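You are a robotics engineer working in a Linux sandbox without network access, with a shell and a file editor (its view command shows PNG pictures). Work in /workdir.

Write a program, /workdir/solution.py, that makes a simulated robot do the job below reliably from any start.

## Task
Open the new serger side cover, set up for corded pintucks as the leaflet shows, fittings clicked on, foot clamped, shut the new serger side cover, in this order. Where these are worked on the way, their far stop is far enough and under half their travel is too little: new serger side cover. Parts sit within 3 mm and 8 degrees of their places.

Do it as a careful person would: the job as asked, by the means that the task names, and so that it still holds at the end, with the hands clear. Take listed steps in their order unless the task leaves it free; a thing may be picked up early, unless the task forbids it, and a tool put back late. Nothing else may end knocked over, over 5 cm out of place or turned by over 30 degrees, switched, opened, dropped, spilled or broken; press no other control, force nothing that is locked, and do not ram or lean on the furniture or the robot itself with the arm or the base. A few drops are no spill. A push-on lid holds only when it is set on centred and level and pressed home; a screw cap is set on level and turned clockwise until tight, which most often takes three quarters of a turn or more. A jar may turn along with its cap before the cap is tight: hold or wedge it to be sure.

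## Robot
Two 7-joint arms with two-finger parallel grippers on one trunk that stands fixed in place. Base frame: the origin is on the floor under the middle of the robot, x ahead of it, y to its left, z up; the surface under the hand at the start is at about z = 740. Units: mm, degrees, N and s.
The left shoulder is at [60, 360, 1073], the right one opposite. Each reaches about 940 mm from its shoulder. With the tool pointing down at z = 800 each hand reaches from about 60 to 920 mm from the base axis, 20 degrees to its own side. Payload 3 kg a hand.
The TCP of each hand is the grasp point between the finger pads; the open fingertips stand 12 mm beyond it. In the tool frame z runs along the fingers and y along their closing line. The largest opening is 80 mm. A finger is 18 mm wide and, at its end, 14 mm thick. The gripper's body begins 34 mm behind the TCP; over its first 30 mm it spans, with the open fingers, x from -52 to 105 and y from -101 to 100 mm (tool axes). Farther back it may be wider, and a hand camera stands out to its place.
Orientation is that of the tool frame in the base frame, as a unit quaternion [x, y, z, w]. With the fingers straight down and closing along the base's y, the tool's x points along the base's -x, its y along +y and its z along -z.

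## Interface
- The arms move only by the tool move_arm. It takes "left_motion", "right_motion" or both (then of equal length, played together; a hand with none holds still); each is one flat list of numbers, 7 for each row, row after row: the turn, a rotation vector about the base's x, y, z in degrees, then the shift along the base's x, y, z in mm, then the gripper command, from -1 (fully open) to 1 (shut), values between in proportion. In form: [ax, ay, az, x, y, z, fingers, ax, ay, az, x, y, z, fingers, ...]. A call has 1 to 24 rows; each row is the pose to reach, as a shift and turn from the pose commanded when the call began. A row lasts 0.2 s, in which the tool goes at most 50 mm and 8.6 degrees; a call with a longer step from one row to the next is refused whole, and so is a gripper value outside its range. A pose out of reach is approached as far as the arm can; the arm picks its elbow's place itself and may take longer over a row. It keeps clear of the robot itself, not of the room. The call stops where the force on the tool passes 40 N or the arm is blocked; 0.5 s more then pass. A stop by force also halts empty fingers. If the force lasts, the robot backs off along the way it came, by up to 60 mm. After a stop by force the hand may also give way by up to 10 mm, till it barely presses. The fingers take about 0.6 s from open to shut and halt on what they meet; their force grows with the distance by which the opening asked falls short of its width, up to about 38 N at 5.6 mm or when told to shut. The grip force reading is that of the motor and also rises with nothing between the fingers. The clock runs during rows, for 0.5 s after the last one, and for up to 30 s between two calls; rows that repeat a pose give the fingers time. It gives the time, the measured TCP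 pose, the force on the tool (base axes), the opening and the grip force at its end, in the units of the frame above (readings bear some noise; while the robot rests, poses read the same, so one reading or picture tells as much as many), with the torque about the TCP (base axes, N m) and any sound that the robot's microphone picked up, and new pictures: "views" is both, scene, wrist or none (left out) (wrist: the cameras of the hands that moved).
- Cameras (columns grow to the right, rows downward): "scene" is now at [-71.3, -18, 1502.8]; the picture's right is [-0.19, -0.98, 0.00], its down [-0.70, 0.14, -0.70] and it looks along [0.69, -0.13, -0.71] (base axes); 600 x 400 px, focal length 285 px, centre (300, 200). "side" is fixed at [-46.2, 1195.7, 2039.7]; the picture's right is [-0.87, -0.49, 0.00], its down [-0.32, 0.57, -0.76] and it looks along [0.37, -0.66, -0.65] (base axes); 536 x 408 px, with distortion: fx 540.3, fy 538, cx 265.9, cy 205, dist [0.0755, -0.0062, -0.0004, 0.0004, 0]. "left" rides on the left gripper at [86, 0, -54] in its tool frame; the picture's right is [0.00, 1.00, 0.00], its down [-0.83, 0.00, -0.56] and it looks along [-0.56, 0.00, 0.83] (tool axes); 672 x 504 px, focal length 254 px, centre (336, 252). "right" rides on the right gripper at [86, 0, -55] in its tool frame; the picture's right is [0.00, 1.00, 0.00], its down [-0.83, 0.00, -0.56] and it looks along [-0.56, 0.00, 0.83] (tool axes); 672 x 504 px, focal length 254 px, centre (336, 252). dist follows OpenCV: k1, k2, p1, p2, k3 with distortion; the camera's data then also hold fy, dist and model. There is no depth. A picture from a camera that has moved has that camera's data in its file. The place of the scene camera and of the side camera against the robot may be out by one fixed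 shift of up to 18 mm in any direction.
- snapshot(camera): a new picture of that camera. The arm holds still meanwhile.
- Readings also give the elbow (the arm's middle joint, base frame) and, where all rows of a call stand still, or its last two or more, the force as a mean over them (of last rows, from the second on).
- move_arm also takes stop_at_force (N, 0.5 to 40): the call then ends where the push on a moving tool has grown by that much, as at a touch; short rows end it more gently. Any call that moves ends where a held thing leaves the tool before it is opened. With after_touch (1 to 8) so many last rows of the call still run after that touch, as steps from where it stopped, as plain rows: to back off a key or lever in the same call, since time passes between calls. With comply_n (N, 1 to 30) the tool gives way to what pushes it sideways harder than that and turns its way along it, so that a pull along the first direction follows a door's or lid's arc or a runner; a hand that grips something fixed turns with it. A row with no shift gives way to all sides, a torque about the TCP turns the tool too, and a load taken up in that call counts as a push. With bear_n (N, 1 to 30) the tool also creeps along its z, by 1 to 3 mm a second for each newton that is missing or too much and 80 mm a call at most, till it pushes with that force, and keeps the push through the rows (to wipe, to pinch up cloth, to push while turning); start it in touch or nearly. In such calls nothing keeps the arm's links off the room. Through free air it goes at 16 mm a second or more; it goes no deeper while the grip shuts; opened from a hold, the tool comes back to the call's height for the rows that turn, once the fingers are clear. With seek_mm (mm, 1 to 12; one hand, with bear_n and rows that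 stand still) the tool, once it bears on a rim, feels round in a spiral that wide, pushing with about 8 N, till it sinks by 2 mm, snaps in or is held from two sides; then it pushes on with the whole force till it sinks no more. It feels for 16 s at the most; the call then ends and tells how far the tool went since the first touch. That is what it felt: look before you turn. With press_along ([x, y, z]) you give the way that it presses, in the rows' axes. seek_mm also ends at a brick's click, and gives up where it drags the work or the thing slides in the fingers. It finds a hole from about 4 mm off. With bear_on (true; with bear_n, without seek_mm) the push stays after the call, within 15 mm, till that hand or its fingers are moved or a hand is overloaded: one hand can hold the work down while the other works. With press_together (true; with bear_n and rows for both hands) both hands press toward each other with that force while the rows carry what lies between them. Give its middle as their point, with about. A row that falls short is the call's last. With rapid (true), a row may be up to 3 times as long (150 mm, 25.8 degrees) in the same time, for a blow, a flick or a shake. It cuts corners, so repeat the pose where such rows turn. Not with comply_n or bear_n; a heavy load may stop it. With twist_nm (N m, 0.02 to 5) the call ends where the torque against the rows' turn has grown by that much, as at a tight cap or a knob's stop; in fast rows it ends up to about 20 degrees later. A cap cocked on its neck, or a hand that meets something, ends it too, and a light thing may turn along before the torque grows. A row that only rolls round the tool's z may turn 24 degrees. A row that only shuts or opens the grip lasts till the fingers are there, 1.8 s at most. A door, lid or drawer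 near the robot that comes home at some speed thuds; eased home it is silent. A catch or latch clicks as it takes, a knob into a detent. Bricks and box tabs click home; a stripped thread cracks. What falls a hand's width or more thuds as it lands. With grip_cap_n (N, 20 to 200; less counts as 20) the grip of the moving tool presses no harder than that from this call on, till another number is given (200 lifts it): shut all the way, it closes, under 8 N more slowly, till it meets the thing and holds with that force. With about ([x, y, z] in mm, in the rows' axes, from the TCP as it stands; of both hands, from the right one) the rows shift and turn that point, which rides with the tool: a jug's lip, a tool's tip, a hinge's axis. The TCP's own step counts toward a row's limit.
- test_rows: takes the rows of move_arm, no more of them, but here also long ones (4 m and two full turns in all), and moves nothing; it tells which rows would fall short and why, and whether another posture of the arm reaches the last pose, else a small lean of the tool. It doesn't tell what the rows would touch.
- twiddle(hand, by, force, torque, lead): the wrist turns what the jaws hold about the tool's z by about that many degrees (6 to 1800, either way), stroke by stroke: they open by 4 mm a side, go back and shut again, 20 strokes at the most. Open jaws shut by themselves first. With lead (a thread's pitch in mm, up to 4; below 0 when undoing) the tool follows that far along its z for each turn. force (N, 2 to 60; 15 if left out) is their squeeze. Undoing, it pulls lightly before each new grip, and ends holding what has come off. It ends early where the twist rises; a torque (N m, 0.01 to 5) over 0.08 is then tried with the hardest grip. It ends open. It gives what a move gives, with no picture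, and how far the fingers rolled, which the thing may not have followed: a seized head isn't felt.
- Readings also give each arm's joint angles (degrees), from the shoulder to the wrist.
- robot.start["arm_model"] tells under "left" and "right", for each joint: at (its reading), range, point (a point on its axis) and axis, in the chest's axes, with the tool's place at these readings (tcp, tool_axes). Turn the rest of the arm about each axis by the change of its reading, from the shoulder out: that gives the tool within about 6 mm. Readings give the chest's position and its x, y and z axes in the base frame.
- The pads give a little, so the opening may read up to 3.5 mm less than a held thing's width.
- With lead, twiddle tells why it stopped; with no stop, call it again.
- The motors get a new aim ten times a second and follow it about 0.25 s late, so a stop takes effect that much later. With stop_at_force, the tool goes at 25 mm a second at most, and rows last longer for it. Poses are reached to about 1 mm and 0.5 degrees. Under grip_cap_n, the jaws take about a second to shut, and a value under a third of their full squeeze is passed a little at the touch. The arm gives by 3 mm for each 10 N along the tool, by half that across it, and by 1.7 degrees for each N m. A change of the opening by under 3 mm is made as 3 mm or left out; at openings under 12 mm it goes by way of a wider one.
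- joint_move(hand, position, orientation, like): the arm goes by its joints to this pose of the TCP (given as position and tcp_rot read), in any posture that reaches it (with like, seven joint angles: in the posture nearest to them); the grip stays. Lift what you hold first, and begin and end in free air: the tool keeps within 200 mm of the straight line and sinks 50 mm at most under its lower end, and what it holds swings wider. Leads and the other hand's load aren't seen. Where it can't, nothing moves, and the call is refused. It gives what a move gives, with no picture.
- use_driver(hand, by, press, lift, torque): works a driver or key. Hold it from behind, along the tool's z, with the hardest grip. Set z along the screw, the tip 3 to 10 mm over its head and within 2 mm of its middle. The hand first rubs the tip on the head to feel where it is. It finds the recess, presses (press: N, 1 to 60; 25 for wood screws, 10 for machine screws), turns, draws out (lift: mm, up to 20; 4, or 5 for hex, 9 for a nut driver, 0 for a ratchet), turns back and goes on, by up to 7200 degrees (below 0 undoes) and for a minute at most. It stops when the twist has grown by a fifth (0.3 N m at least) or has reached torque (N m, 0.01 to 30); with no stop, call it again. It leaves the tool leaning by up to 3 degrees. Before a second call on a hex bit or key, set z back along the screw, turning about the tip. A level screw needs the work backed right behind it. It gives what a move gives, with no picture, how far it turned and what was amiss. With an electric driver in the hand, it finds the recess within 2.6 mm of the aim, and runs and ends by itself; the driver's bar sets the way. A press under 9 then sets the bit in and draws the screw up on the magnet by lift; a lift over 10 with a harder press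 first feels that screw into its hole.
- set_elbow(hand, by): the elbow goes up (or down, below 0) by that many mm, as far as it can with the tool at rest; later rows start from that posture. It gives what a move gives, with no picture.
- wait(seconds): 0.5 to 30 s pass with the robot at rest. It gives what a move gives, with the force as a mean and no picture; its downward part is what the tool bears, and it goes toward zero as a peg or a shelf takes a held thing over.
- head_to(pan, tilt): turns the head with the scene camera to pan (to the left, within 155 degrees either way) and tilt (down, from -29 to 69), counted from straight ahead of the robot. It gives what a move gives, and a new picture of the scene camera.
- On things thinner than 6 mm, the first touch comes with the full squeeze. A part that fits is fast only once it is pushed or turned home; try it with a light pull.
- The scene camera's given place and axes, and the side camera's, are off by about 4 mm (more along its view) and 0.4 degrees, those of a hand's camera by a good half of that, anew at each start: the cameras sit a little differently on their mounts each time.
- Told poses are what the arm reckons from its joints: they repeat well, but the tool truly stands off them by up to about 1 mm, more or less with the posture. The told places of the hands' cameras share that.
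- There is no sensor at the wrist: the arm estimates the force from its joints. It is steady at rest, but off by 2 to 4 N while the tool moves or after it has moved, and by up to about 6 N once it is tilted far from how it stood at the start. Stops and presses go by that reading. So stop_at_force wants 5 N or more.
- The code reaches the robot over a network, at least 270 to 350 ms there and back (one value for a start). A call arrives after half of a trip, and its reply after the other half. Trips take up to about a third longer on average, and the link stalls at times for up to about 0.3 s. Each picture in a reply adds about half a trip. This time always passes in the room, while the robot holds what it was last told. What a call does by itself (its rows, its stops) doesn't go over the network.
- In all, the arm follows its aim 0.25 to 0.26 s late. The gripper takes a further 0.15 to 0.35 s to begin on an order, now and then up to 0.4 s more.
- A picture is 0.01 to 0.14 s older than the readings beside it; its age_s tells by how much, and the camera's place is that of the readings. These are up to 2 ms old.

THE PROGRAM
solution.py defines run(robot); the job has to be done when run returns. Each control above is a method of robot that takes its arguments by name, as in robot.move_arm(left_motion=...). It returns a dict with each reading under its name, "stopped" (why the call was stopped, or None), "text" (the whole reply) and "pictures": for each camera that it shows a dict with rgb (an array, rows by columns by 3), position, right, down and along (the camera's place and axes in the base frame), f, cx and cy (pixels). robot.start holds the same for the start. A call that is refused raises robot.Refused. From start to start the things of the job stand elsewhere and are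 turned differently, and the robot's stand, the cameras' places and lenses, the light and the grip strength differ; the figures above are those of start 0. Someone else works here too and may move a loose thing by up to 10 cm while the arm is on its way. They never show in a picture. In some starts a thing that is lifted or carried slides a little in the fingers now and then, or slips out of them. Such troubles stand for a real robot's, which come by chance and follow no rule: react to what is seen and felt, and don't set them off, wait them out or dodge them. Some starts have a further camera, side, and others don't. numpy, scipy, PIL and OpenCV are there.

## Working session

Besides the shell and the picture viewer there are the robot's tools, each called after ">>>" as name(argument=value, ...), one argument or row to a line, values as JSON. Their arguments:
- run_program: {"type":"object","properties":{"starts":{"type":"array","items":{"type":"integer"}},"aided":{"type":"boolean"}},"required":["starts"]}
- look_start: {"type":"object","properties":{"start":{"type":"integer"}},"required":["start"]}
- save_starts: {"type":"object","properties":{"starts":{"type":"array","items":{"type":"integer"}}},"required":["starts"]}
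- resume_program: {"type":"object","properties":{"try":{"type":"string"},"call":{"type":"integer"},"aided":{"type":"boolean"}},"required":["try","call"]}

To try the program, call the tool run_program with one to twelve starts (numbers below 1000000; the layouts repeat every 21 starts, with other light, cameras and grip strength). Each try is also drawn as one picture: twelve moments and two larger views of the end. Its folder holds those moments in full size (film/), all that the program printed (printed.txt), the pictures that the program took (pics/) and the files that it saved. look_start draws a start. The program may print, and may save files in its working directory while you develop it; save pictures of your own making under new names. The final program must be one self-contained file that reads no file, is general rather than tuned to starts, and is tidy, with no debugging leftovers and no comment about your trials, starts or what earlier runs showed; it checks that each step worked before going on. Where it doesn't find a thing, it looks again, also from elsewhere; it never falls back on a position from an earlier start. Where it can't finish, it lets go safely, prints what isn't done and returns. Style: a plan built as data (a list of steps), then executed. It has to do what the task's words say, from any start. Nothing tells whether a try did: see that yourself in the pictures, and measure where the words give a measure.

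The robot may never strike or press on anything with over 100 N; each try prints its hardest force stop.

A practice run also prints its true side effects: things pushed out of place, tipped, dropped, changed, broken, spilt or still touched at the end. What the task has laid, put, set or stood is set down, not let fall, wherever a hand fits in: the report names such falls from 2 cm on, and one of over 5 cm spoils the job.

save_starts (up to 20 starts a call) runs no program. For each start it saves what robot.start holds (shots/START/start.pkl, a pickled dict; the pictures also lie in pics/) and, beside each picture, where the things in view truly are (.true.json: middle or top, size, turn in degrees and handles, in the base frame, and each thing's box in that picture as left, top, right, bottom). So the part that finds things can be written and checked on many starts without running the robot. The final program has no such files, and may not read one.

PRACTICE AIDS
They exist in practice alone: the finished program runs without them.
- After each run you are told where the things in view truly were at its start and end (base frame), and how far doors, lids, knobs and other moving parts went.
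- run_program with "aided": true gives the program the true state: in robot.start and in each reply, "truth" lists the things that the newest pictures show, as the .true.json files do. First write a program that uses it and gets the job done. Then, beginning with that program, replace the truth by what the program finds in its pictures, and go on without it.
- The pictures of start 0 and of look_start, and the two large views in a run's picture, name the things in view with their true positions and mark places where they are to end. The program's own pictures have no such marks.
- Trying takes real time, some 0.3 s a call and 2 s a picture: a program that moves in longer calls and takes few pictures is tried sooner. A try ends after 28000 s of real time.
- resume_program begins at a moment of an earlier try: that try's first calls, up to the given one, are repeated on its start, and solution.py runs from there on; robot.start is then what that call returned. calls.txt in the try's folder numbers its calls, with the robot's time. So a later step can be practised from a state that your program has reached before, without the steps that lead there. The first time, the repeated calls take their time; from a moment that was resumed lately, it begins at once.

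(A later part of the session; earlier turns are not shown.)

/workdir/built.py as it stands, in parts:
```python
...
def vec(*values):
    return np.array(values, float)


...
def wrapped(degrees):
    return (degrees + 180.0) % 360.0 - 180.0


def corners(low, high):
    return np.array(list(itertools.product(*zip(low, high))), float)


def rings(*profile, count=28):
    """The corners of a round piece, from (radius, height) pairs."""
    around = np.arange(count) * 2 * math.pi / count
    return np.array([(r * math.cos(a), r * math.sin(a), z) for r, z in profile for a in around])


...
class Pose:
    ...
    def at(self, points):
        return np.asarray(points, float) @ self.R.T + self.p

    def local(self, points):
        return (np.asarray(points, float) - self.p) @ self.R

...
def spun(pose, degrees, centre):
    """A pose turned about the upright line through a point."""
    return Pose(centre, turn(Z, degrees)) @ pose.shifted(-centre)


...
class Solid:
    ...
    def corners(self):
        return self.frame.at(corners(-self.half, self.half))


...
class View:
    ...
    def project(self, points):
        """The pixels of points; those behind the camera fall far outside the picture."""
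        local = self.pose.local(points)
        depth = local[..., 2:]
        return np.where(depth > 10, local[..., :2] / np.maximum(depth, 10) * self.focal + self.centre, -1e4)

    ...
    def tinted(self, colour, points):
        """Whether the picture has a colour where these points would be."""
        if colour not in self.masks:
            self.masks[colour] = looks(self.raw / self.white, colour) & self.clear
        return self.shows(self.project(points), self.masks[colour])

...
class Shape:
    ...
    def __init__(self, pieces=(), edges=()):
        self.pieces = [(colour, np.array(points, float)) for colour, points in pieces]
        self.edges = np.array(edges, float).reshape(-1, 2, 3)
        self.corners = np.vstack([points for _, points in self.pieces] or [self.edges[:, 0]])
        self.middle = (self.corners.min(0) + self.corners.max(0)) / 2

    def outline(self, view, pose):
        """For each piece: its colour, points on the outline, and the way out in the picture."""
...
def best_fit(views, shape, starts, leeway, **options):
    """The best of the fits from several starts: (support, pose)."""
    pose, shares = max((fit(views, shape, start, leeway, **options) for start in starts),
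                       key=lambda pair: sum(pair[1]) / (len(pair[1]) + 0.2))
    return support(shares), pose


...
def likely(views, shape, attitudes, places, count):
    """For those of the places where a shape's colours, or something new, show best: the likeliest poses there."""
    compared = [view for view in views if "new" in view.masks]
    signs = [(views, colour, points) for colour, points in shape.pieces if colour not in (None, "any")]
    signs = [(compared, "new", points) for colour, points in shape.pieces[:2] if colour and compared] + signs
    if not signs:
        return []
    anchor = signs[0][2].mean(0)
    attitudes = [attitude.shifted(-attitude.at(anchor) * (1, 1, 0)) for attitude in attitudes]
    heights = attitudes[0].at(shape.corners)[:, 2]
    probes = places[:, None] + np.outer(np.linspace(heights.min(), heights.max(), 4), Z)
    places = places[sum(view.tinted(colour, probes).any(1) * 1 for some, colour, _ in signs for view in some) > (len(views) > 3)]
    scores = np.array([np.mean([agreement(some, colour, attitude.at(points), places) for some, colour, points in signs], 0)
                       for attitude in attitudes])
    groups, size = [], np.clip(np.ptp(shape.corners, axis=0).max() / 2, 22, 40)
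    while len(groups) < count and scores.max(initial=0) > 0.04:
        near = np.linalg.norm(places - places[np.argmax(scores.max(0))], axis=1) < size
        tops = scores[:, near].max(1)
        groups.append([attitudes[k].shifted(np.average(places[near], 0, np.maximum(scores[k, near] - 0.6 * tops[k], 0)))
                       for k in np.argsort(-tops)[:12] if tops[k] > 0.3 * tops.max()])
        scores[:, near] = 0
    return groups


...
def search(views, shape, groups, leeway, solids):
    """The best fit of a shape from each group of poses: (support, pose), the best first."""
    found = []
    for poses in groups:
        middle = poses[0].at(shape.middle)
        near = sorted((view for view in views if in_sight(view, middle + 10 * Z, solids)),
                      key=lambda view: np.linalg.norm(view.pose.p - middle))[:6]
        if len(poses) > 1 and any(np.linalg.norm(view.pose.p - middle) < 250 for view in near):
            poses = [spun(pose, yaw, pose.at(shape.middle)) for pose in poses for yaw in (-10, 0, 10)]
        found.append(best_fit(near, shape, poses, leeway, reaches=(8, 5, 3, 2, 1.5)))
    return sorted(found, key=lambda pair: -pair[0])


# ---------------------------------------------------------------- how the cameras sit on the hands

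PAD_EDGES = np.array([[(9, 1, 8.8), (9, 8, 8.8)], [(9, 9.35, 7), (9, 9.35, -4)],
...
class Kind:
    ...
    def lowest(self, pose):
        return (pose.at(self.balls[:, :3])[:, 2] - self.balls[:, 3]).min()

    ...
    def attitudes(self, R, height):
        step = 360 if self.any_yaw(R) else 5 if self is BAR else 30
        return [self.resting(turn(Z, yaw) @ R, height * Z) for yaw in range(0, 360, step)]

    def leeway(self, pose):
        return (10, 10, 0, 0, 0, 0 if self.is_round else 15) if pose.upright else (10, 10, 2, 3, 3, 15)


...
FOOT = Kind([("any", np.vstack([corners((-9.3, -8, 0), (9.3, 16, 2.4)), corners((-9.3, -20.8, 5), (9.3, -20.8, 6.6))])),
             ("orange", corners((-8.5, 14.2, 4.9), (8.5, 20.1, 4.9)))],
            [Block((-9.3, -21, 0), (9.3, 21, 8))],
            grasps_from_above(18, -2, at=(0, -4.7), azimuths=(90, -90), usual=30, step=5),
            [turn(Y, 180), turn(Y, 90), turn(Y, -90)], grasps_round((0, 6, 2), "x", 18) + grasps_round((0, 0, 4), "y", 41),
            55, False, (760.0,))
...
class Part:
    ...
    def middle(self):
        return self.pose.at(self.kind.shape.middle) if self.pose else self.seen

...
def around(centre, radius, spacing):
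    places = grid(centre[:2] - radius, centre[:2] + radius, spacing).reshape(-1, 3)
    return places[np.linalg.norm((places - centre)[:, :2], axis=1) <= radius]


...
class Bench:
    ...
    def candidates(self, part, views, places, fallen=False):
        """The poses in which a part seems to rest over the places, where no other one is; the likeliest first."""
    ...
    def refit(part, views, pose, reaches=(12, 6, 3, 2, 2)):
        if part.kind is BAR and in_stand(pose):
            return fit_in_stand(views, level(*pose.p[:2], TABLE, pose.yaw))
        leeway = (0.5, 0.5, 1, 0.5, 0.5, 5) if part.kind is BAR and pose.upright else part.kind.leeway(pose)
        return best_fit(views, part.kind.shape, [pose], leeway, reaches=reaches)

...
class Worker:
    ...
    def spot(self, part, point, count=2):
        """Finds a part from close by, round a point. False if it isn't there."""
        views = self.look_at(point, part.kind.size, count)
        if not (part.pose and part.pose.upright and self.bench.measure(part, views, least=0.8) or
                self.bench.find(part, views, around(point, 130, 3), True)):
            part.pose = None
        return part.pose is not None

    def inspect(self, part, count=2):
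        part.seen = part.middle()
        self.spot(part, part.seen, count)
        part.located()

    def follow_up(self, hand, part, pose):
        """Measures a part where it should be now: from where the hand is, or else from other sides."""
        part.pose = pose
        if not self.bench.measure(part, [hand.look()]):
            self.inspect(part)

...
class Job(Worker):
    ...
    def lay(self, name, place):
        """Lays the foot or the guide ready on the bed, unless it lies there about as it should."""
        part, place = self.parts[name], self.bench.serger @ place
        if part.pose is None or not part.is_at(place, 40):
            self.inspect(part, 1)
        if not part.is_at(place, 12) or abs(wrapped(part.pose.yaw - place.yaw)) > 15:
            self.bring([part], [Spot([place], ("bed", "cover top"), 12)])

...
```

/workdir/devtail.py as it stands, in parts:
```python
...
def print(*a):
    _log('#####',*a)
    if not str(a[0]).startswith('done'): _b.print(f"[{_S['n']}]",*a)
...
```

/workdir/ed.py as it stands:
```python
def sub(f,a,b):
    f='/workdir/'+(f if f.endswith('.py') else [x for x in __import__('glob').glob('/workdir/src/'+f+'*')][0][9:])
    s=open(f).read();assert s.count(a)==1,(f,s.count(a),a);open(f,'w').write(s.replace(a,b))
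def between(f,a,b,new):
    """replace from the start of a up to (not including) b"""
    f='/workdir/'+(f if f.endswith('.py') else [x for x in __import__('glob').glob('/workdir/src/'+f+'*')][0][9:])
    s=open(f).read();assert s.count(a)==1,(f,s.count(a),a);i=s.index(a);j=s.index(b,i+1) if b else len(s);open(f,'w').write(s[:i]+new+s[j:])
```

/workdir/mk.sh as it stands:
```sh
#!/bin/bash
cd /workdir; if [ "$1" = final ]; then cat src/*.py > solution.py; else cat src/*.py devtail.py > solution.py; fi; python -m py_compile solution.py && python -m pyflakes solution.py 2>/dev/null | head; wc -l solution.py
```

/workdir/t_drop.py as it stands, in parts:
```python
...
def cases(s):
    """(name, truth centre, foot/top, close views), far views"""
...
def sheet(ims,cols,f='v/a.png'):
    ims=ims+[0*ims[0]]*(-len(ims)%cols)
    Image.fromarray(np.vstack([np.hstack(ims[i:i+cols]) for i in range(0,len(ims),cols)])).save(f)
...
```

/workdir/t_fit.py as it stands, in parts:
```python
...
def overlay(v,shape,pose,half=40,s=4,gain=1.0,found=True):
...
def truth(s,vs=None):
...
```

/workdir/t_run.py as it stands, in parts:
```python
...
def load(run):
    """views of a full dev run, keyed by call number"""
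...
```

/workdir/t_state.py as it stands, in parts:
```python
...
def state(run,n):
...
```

```bash
cd /workdir && export OMP_NUM_THREADS=1 && ls runs | tr '\n' ' ' | cut -c1-3000; grep -c look runs/043_start2/log.txt; grep "look left" runs/043_start2/log.txt | tail -n +6 | cut -c1-80; ls t_*.py; cat t_choose.py | head -40
```

```text
003_start0 004_start0 005_start0 006_start0 007_start0 008_start0 009_start0 010_start0 011_start0 012_start0 013_start0 014_start0 015_start0 016_start0 017_start0 018_start0 019_start0 020_start0 021_start0 022_start0 023_start0 024_start0 025_start0 026_start0 026_start13 027_start1 027_start15 027_start17 027_start19 027_start2 027_start4 027_start6 027_start9 028_start0 029_start0 029_start1 030_start0 031_start0 031_start1 032_start0 032_start1 033_start0 033_start1 034_start0 035_start0 035_start1 036_start1 037_start1 038_start0 038_start1 038_start2 038_start3 039_start2 040_start4 040_start5 040_start6 040_start7 040_start8 040_start9 041_start10 041_start11 041_start12 041_start13 041_start14 041_start15 041_start16 041_start17 041_start18 041_start19 041_start20 042_start12 042_start13 042_start2 042_start7 043_start12 043_start2 
36
[35 t93]   look left [226.3, 43.4, 841.5] az -10 tilt -0 gap 80.1
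[39 t104]   look left [229.2, 108.5, 904.2] az -14 tilt 30 gap 29.7
[41 t107]   look left [228.9, 108.2, 809.5] az -14 tilt 30 gap 29.7
[45 t113]   look left [264.0, 87.7, 820.6] az -10 tilt 0 gap 79.5
[48 t120]   look left [200.5, 96.7, 821.1] az -145 tilt -0 gap 79.5
[52 t137]   look left [222.9, 41.7, 821.2] az -10 tilt -0 gap 79.5
[55 t146]   look left [220.9, 113.4, 923.1] az -11 tilt 30 gap 30.2
[57 t150]   look left [220.9, 113.0, 828.1] az -11 tilt 30 gap 30.2
[60 t155]   look left [256.0, 92.5, 841.5] az -10 tilt 0 gap 80.1
[64 t163]   look left [191.5, 101.2, 841.4] az -145 tilt -0 gap 80.1
[68 t179]   look left [253.5, 82.2, 826.5] az -10 tilt -0 gap 80.1
[71 t215]   look left [239.7, 90.9, 902.6] az -15 tilt 2 gap 30.2
[73 t217]   look left [239.8, 91.0, 807.7] az -15 tilt 2 gap 30.2
[76 t222]   look left [260.1, 78.9, 822.8] az -10 tilt 0 gap 80.1
[78 t254]   look left [253.4, 78.1, 828.0] az -10 tilt 0 gap 80.1
[81 t288]   look left [242.1, 95.4, 902.2] az -14 tilt 2 gap 30.5
[83 t291]   look left [242.1, 94.8, 807.7] az -14 tilt 2 gap 30.5
[86 t296]   look left [262.0, 83.5, 823.8] az -10 tilt -0 gap 79.8
[89 t330]   look left [241.3, 94.9, 902.0] az -15 tilt -3 gap 29.7
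[91 t333]   look left [241.7, 94.3, 807.3] az -15 tilt -3 gap 29.7
[94 t337]   look left [260.0, 83.7, 823.4] az -10 tilt -0 gap 80.1
[96 t369]   look left [252.2, 80.8, 827.4] az -10 tilt -0 gap 80.1
[99 t404]   look left [242.0, 95.5, 903.9] az -14 tilt 12 gap 30.2
[101 t406]   look left [242.2, 95.4, 808.7] az -14 tilt 12 gap 30.2
t_bar.py
t_bench.py
t_cache.py
t_cal.py
t_choose.py
t_close.py
t_col.py
t_dbg.py
t_dbg2.py
t_drop.py
t_fin.py
t_find.py
t_fit.py
t_fixed.py
t_hold.py
t_ik.py
t_lay.py
t_mach.py
t_place.py
t_run.py
t_shape.py
t_stage.py
t_stand.py
t_state.py
t_survey.py
t_tmp.py
t_var.py
from t_fit import *
import time,built
from t_state import state,worst
def run_of(s): return sorted(glob.glob(f'runs/0[34]*_start{s}/state_*.b64'),key=lambda f:(f[5:8] not in('042','039','036','037'),f[5:8],-int(f.split('_')[-1][:-4])))
def bench_of(s):
    fs=run_of(s);last=fs[-1].split('/')[1];ns=sorted(int(f.split('_')[-1][:-4]) for f in fs if f.split('/')[1]==last)
    b=next(b for b in (state(last,n).bench for n in ns[1:]) if b.clutter)
    for k,p in truth(s):
        if k in('foot',) and b.parts[k].pose is None: b.parts[k].pose=p
    return b
H=('holder 1','holder 2','holder 3')
JOBS=[(('foot',),None,FOOT_READY),(('guide',),None,GUIDE_READY),(H,1,DECK),(H,0,DECK),(H,2,DECK),(('yellow cone',),1,DECK+4),(('orange cone',),0,DECK+4),(('blue cone',),2,DECK+4),(('reel',),3,DECK),(('cap',),3,DECK+36),(('bar',),None,None)]
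def targets(b,names,pin,h):
    if pin is not None:
        seat=b.seat(pin,h);return [seat]+[seat.raised(8),seat.raised(17)]*(names==H)
    if h is not None: return [Spot([b.serger@h],('bed','cover top'),12)]
    return [Spot([b.serger@level(*MAST,MAST_TOP-35,90+a)],('mast',),55,0.03*abs(a)) for a in range(-180,180,20)]
def tl(R): return math.copysign(math.degrees(math.acos(-R[2,2])),tilt_of(R))
def told(leg):
    _,p,a,c=leg;o=c.spot.offset
    return (f"{a.hand.side[0].upper()}{tl(a.pose.R):.0f}"+(f">{tl(c.pose.R):.0f}" if abs(tl(a.pose.R)-tl(c.pose.R))>1 else '')+f"({a.score:.0f}{'s'*(len(a.loaded)>1)},{c.score:.0f})"+(f'^{o.p[2]:.0f}' if o.p[2]>1 and o.R[2,2]>0.9999 else '')+(f'L{math.degrees(math.acos(o.R[2,2])):.0f}' if o.R[2,2]<0.9999 else '')).replace('(12,12)','')
def legs(rig,b,names,pin,h):
    T=targets(b,names,pin,h);out=[];parts=[b.parts[n] for n in names if b.parts[n].loose]
    for rep in range(5):
        try: leg=Chooser(b,(rig.right,rig.left)).next_leg(parts,T)
        except Trouble as t: out.append('!!');break
        leg.part.pose=leg.leave.place;done=leg.leave.spot in T
        out.append(('ASIDE' if leg.part not in parts else '')+told(leg)+('' if done else '@'+leg.leave.spot.ground[0][0]+'u'*(not leg.part.pose.upright))+(f'a{leg.leave.spot.cost/.03:.0f}' if done and h is None else ''))
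        if done: leg.part.loose=False;return '+'.join(out)
    parts[0].pose,parts[0].loose=T[0].poses[0],False
    return '+'.join(out)
if __name__=='__main__':
  for s in map(int,sys.argv[1:]):
    rig=Rig(Fake(s));b=bench_of(s);line=[];t0=time.time()
    for k,job in enumerate(JOBS):
        if k==2: b.cover=55;b.parts['foot'].pose=b.serger@FOOT_SEAT;b.parts['guide'].pose=b.serger@GUIDE_SEAT
        line.append(job[0][0][:3]+':'+legs(rig,b,*job))
    print(s,' '.join(line),f'{time.time()-t0:.0f}s',flush=True)
```

```bash
cd /workdir && export OMP_NUM_THREADS=1 && cat > t_near.py <<'E'
"""close finding: top candidate against truth"""
from t_drop import *
import time,sys
from t_choose import bench_of
NAMES={'cone holder':'holder 1','cord reel':'reel','reel cap':'cap','corded tuck foot':'foot','pintuck guide':'guide','thread bar':'bar'}
def near_cases():
    rig,V,F,s=load('043_start2');b=state('043_start2',30).bench
    foot=[p for k,p in truth(2) if k=='foot'][0]
    for ns in ([35],[52],[68],[76],[45,48],[60,64],[35,48],[52,64]):
        yield f'2 foot {ns}',b,'foot',[V[n] for n in ns],foot.at(FOOT.shape.middle),760
    for s in (2,12,7,13):
        rig,F,out,far,V=cases(s)
        ns=sorted(int(f.split('_')[-1][:-4]) for f in glob.glob(f'runs/042_start{s}/state_*'))
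        b=state(f'042_start{s}',ns[1]).bench
        for p in b.parts.values(): p.pose=None
        for name,c,ft,vs in out:
            if not vs: continue
            if name=='serger cone': n=max(('orange','yellow','blue'),key=lambda k:sum(v.tinted(k,c+rings((8,0),count=6)).sum() for v in vs))+' cone'
            else: n=NAMES[name]
            yield f'{s} {n} {len(vs)}',b,n,vs[:2],c,ft[0]
if __name__=='__main__':
  for title,b,n,vs,c,low in near_cases():
    if n not in sys.argv[1:] and sys.argv[1:]: continue
    p=b.parts[n];p.pose=None;t=time.time()
    got=b.candidates(p,vs,around(c+vec(20,-15,0),130,3),True)
    print(title,f'low {low:.0f}',[f"{np.linalg.norm(q.at(p.kind.shape.middle)-c):.0f}mm z{p.kind.lowest(q):.0f} L{math.degrees(math.acos(q.R[2,2])):.0f} {b.refit(p,vs,q,(2,1.5))[0]:.2f}" for q in got[:3]],f'{time.time()-t:.0f}s',flush=True)
E
timeout 550 python t_near.py foot guide
```

```text
2 foot [35] low 760 ['23mm z740 L0 0.65'] 4s
2 foot [52] low 760 ['25mm z740 L0 0.58', '34mm z740 L90 0.61'] 4s
2 foot [68] low 760 ['28mm z734 L171 0.75'] 4s
2 foot [76] low 760 ['17mm z739 L94 0.74'] 4s
2 foot [45, 48] low 760 ['75mm z736 L172 0.59'] 8s
2 foot [60, 64] low 760 ['0mm z760 L0 0.91', '60mm z735 L84 0.69', '20mm z735 L95 0.64'] 7s
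2 foot [35, 48] low 760 ['19mm z738 L174 0.75', '30mm z736 L82 0.71'] 8s
2 foot [52, 64] low 760 ['20mm z738 L176 0.78', '30mm z740 L176 0.58'] 7s
2 foot 2 low 739 [] 1s
2 guide 2 low 756 ['1mm z756 L0 0.86'] 13s
7 foot 2 low 739 [] 0s
7 guide 2 low 733 ['0mm z740 L125 0.94'] 17s
13 foot 2 low 740 ['1mm z740 L88 0.85'] 3s
13 guide 2 low 740 ['1mm z740 L0 0.99'] 18s
```

```bash
cd /workdir && export OMP_NUM_THREADS=1 && cat > t_tmp.py <<'E'
from t_near import *
rig,V,F,s=load('043_start2');b=state('043_start2',30).bench
foot=[p for k,p in truth(2) if k=='foot'][0];c=foot.at(FOOT.shape.middle)
print(F.local(foot.p),wrapped(foot.yaw-F.yaw))
for ns in ([35],[52],[68],[76],[45,48],[35,48]):
    vs=[V[n] for n in ns]
    att=FOOT.attitudes(np.eye(3),760)
    gs=likely(vs,FOOT.shape,att,around(c+vec(20,-15,0),130,3),6)
    heel=FOOT.shape.pieces[1][1].mean(0)
    print(ns,len(gs),'truth support',round(best_fit(vs,FOOT.shape,[foot],FOOT.leeway(foot),reaches=(2,1.5))[0],2))
    for g in gs:
        print('   ',len(g),np.round(g[0].at(heel)-foot.at(heel),1),[round(wrapped(p.yaw-foot.yaw)) for p in g])
ims=[overlay(V[n],FOOT.shape,foot,half=50,s=3) for n in (35,52,68,76,45,48)]
for n in (35,52,68,76,45,48):
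    v=V[n];v.tinted('orange',c);cc=v.project(c);ims.append(cv2.warpAffine(np.uint8(v.masks['orange'][...,None]*np.array([255,255,255])),np.array([[3,0,-(cc[0]-50)*3],[0,3,-(cc[1]-50)*3]],float),(300,300)))
sheet(ims,6)
E
python t_tmp.py
```

```text
[222.29598088 104.69338847 760.        ] -125.01085703233443
[35] 4 truth support 0.89
    12 [-28.7 -48.8   0. ] [105, 135, 165, -165, -45, -75, 15, -15, -135, -105, 45, 75]
    12 [-0.2  0.4  0. ] [-165, 165, 15, -15, -135, -105, 135, 105, -45, -75, 45, 75]
    2 [-18.9 -32.5   0. ] [135, -45]
    6 [  89.1 -104.5    0. ] [105, -75, -105, -135, 45, 75]
[52] 4 truth support 0.8
    12 [-28.3 -49.6   0. ] [105, 135, 165, -45, -75, -15, -105, -165, -135, 15, 45, 75]
    12 [-0.  -0.7  0. ] [165, -15, 15, -165, -135, -105, 135, 105, -45, -75, 45, 75]
    2 [-18.9 -32.5   0. ] [135, -45]
    6 [  84.6 -103.     0. ] [105, -75, -105, -135, 45, 75]
[68] 3 truth support 0.99
    12 [-28.3 -47.5   0. ] [105, 135, 165, -165, -135, -105, -75, -45, -15, 15, 45, 75]
    12 [-0.9  0.5  0. ] [-165, 15, -15, 165, -135, -105, 135, 105, -45, -75, 45, 75]
    12 [-24.9 -29.5   0. ] [105, -75, -165, 165, -105, -135, 15, -15, 45, 75, -45, 135]
[76] 3 truth support 0.99
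    12 [-27.9 -47.1   0. ] [105, 135, 165, -165, -135, -105, -75, -45, -15, 15, 45, 75]
    12 [-0.1 -1.   0. ] [-165, 15, -15, 165, -135, -105, 135, 105, -45, -75, 45, 75]
    12 [-24.9 -29.5   0. ] [105, -105, -75, 75, -135, -165, -15, 165, 15, 45, -45, 135]
[45, 48] 4 truth support 0.99
    12 [-27.7 -50.6   0. ] [105, 135, 165, -165, -105, -75, -45, -15, 75, 15, -135, 45]
    12 [0.  0.3 0. ] [-165, 165, 15, -15, -135, -105, 135, 105, -45, -75, 45, 75]
    12 [-20.8 -31.5   0. ] [105, 135, -75, -45, -105, 165, -135, -15, 75, 45, -165, 15]
    8 [  86.1 -107.5    0. ] [-165, 165, -105, -135, 75, 45, 15, -15]
[35, 48] 4 truth support 0.9
    12 [-27.2 -50.6   0. ] [105, 135, -75, -45, -165, 165, -105, -135, -15, 15, 45, 75]
    12 [-0.  -0.1  0. ] [165, -15, 15, -165, -135, -105, 135, 105, -45, -75, 45, 75]
    12 [-20.3 -31.1   0. ] [135, -45, 165, 105, -165, -105, -75, -15, 75, 15, -135, 45]
    12 [  89.1 -104.5    0. ] [105, 165, -165, -135, -75, -105, 15, -15, 45, 75, -45, 135]
```

View /workdir/v/a.png

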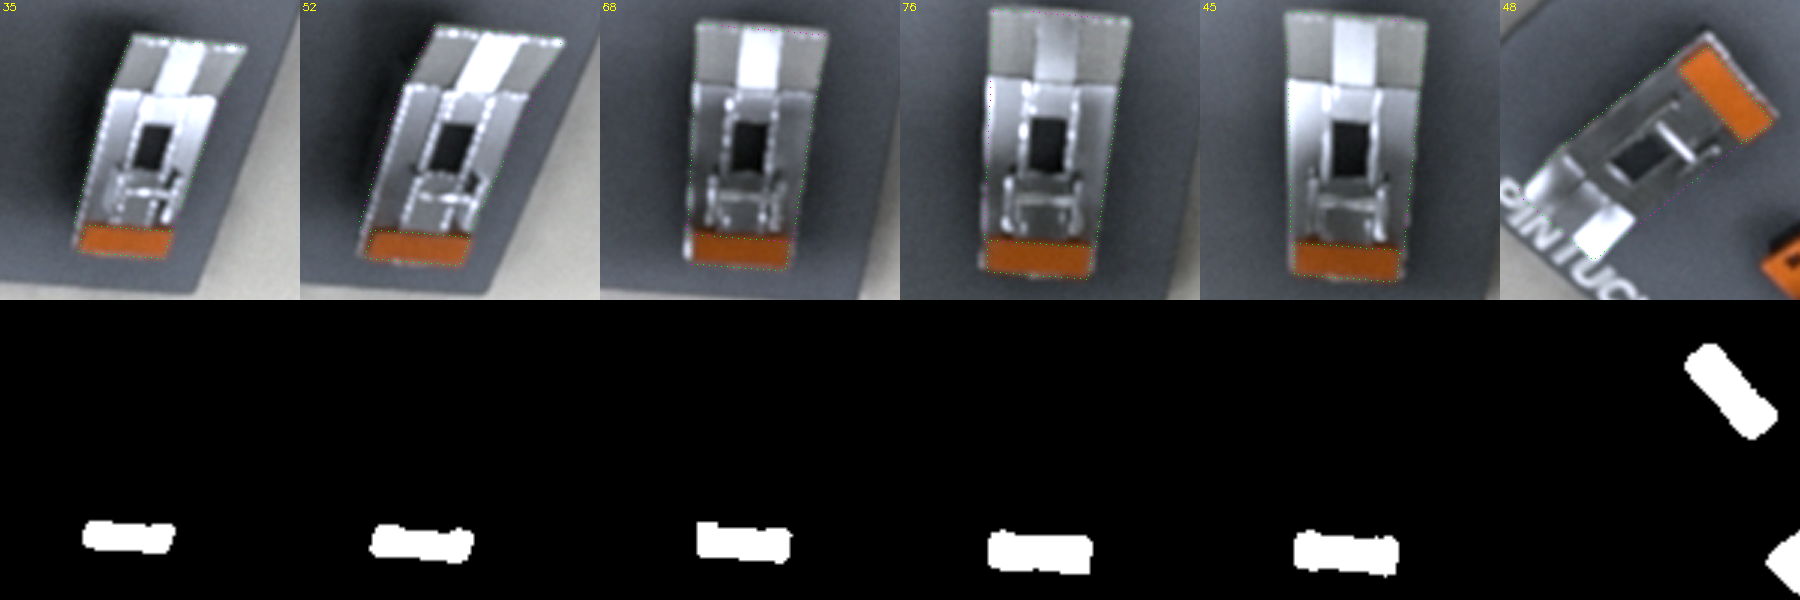

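```bash
cd /workdir && export OMP_NUM_THREADS=1 && python - <<'E'
from ed import *
sub('f_fit','''        self.middle = (self.corners.min(0) + self.corners.max(0)) / 2
''','''        self.middle = (self.corners.min(0) + self.corners.max(0)) / 2
        self.tints = [(colour, points) for colour, points in self.pieces if colour not in (None, "any")]
''')
sub('f_fit','''    signs = [(views, colour, points) for colour, points in shape.pieces if colour not in (None, "any")]
    signs = [(compared, "new", points) for colour, points in shape.pieces[:2] if colour and compared] + signs
    if not signs:
        return []
''','''    signs = [(compared, "new", points) for colour, points in shape.pieces[:2] if colour and compared]
    signs += [(views, colour, points) for colour, points in shape.tints]
''')
between('f_fit','        if len(poses) > 1 and any(np.linalg','    return sorted(found','''        found.append(best_fit(near, shape, poses, leeway, reaches=(8, 5, 3, 2, 1.5)))
        if len(poses) > 1 and any(np.linalg.norm(view.pose.p - middle) < 250 for view in near):
            pivot = shape.tints[0][1].mean(0)
            poses = [spun(pose, yaw, pose.at(pivot)) for pose in poses for yaw in (-10, 0, 10)]
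            found.append(best_fit(near, shape, poses, leeway, reaches=(3, 2, 1.5, 1.5)))
''')
E
timeout 550 python t_near.py
```

```text
2 foot [35] low 760 ['0mm z760 L0 0.87', '23mm z740 L0 0.65'] 4s
2 foot [52] low 760 ['1mm z760 L0 0.76', '26mm z740 L0 0.68', '34mm z740 L90 0.61'] 4s
2 foot [68] low 760 ['1mm z760 L0 0.98', '28mm z734 L171 0.75'] 4s
2 foot [76] low 760 ['1mm z760 L0 0.99'] 4s
2 foot [45, 48] low 760 ['0mm z760 L0 0.99', '20mm z738 L177 0.59'] 9s
2 foot [60, 64] low 760 ['0mm z760 L0 0.91', '60mm z735 L84 0.69', '77mm z740 L175 0.66'] 8s
2 foot [35, 48] low 760 ['0mm z760 L0 0.91'] 10s
2 foot [52, 64] low 760 ['0mm z760 L0 0.90', '20mm z737 L175 0.78', '30mm z740 L176 0.58'] 9s
2 foot 2 low 739 [] 1s
2 holder 1 2 low 740 ['0mm z740 L0 0.81'] 3s
2 orange cone 2 low 740 ['5mm z740 L0 1.00'] 2s
2 holder 1 2 low 740 ['91mm z740 L0 0.92'] 3s
2 yellow cone 2 low 723 ['4mm z739 L97 0.89'] 2s
2 holder 1 2 low 740 ['1mm z740 L0 1.00'] 2s
2 blue cone 1 low 740 ['5mm z740 L0 0.94'] 1s
2 reel 2 low 731 ['1mm z740 L90 0.90'] 3s
2 guide 2 low 756 ['1mm z756 L0 0.86'] 13s
2 cap 2 low 740 ['0mm z740 L0 1.00'] 0s
12 holder 1 2 low 740 ['1mm z740 L0 0.96', '118mm z740 L0 0.93'] 3s
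12 orange cone 2 low 717 ['3mm z742 L96 0.96'] 2s
12 holder 1 2 low 740 ['95mm z740 L0 1.00', '0mm z740 L0 0.85'] 3s
12 yellow cone 2 low 740 ['11mm z740 L0 0.95'] 2s
12 holder 1 2 low 740 ['1mm z740 L0 0.94', '95mm z740 L0 0.78'] 4s
12 blue cone 1 low 723 ['5mm z734 L103 0.67'] 1s
12 reel 2 low 949 ['2mm z949 L0 0.77'] 2s
12 cap 2 low 740 ['1mm z740 L0 0.92'] 0s
12 bar 2 low 750 ['93mm z750 L0 0.64'] 9s
7 foot 2 low 739 [] 0s
7 holder 1 2 low 740 ['74mm z740 L0 0.97', '37mm z740 L106 0.86'] 3s
7 orange cone 2 low 740 ['5mm z740 L0 1.00'] 2s
7 holder 1 2 low 740 ['0mm z740 L0 1.00', '75mm z740 L0 0.71', '83mm z739 L104 0.72'] 4s
7 yellow cone 2 low 949 ['5mm z949 L0 1.00'] 1s
7 holder 1 2 low 718 ['101mm z740 L0 1.00'] 4s
7 reel 2 low 737 ['2mm z741 L91 0.79'] 4s
7 guide 2 low 733 ['0mm z740 L125 0.95'] 19s
7 cap 2 low 740 ['0mm z740 L0 0.93'] 0s
7 bar 2 low 750 [] 6s
13 foot 2 low 740 ['1mm z740 L90 0.85'] 3s
13 holder 1 2 low 740 ['0mm z740 L0 1.00', '94mm z740 L0 1.00'] 4s
13 orange cone 2 low 931 ['4mm z950 L97 0.97'] 2s
13 holder 1 2 low 740 ['1mm z740 L0 0.99', '95mm z740 L0 0.98'] 3s
13 yellow cone 2 low 740 ['5mm z740 L0 1.00'] 2s
13 blue cone 2 low 740 ['5mm z740 L0 0.98'] 2s
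13 reel 2 low 740 ['2mm z740 L0 0.90'] 3s
13 guide 2 low 740 ['1mm z740 L0 0.99'] 20s
13 cap 1 low 740 ['1mm z740 L0 1.00'] 0s
13 bar 2 low 740 [] 7s
```

```bash
cd /workdir && export OMP_NUM_THREADS=1 && python - <<'E'
from ed import *
sub('k_job','self.inspect(part, 1)','self.inspect(part)')
sub('j_work','''    def inspect(self, part, count=2):
        part.seen = part.middle()
        self.spot(part, part.seen, count)''','''    def inspect(self, part):
        part.seen = part.middle()
        self.spot(part, part.seen)''')
E
./mk.sh
```

```text
2440 solution.py
```

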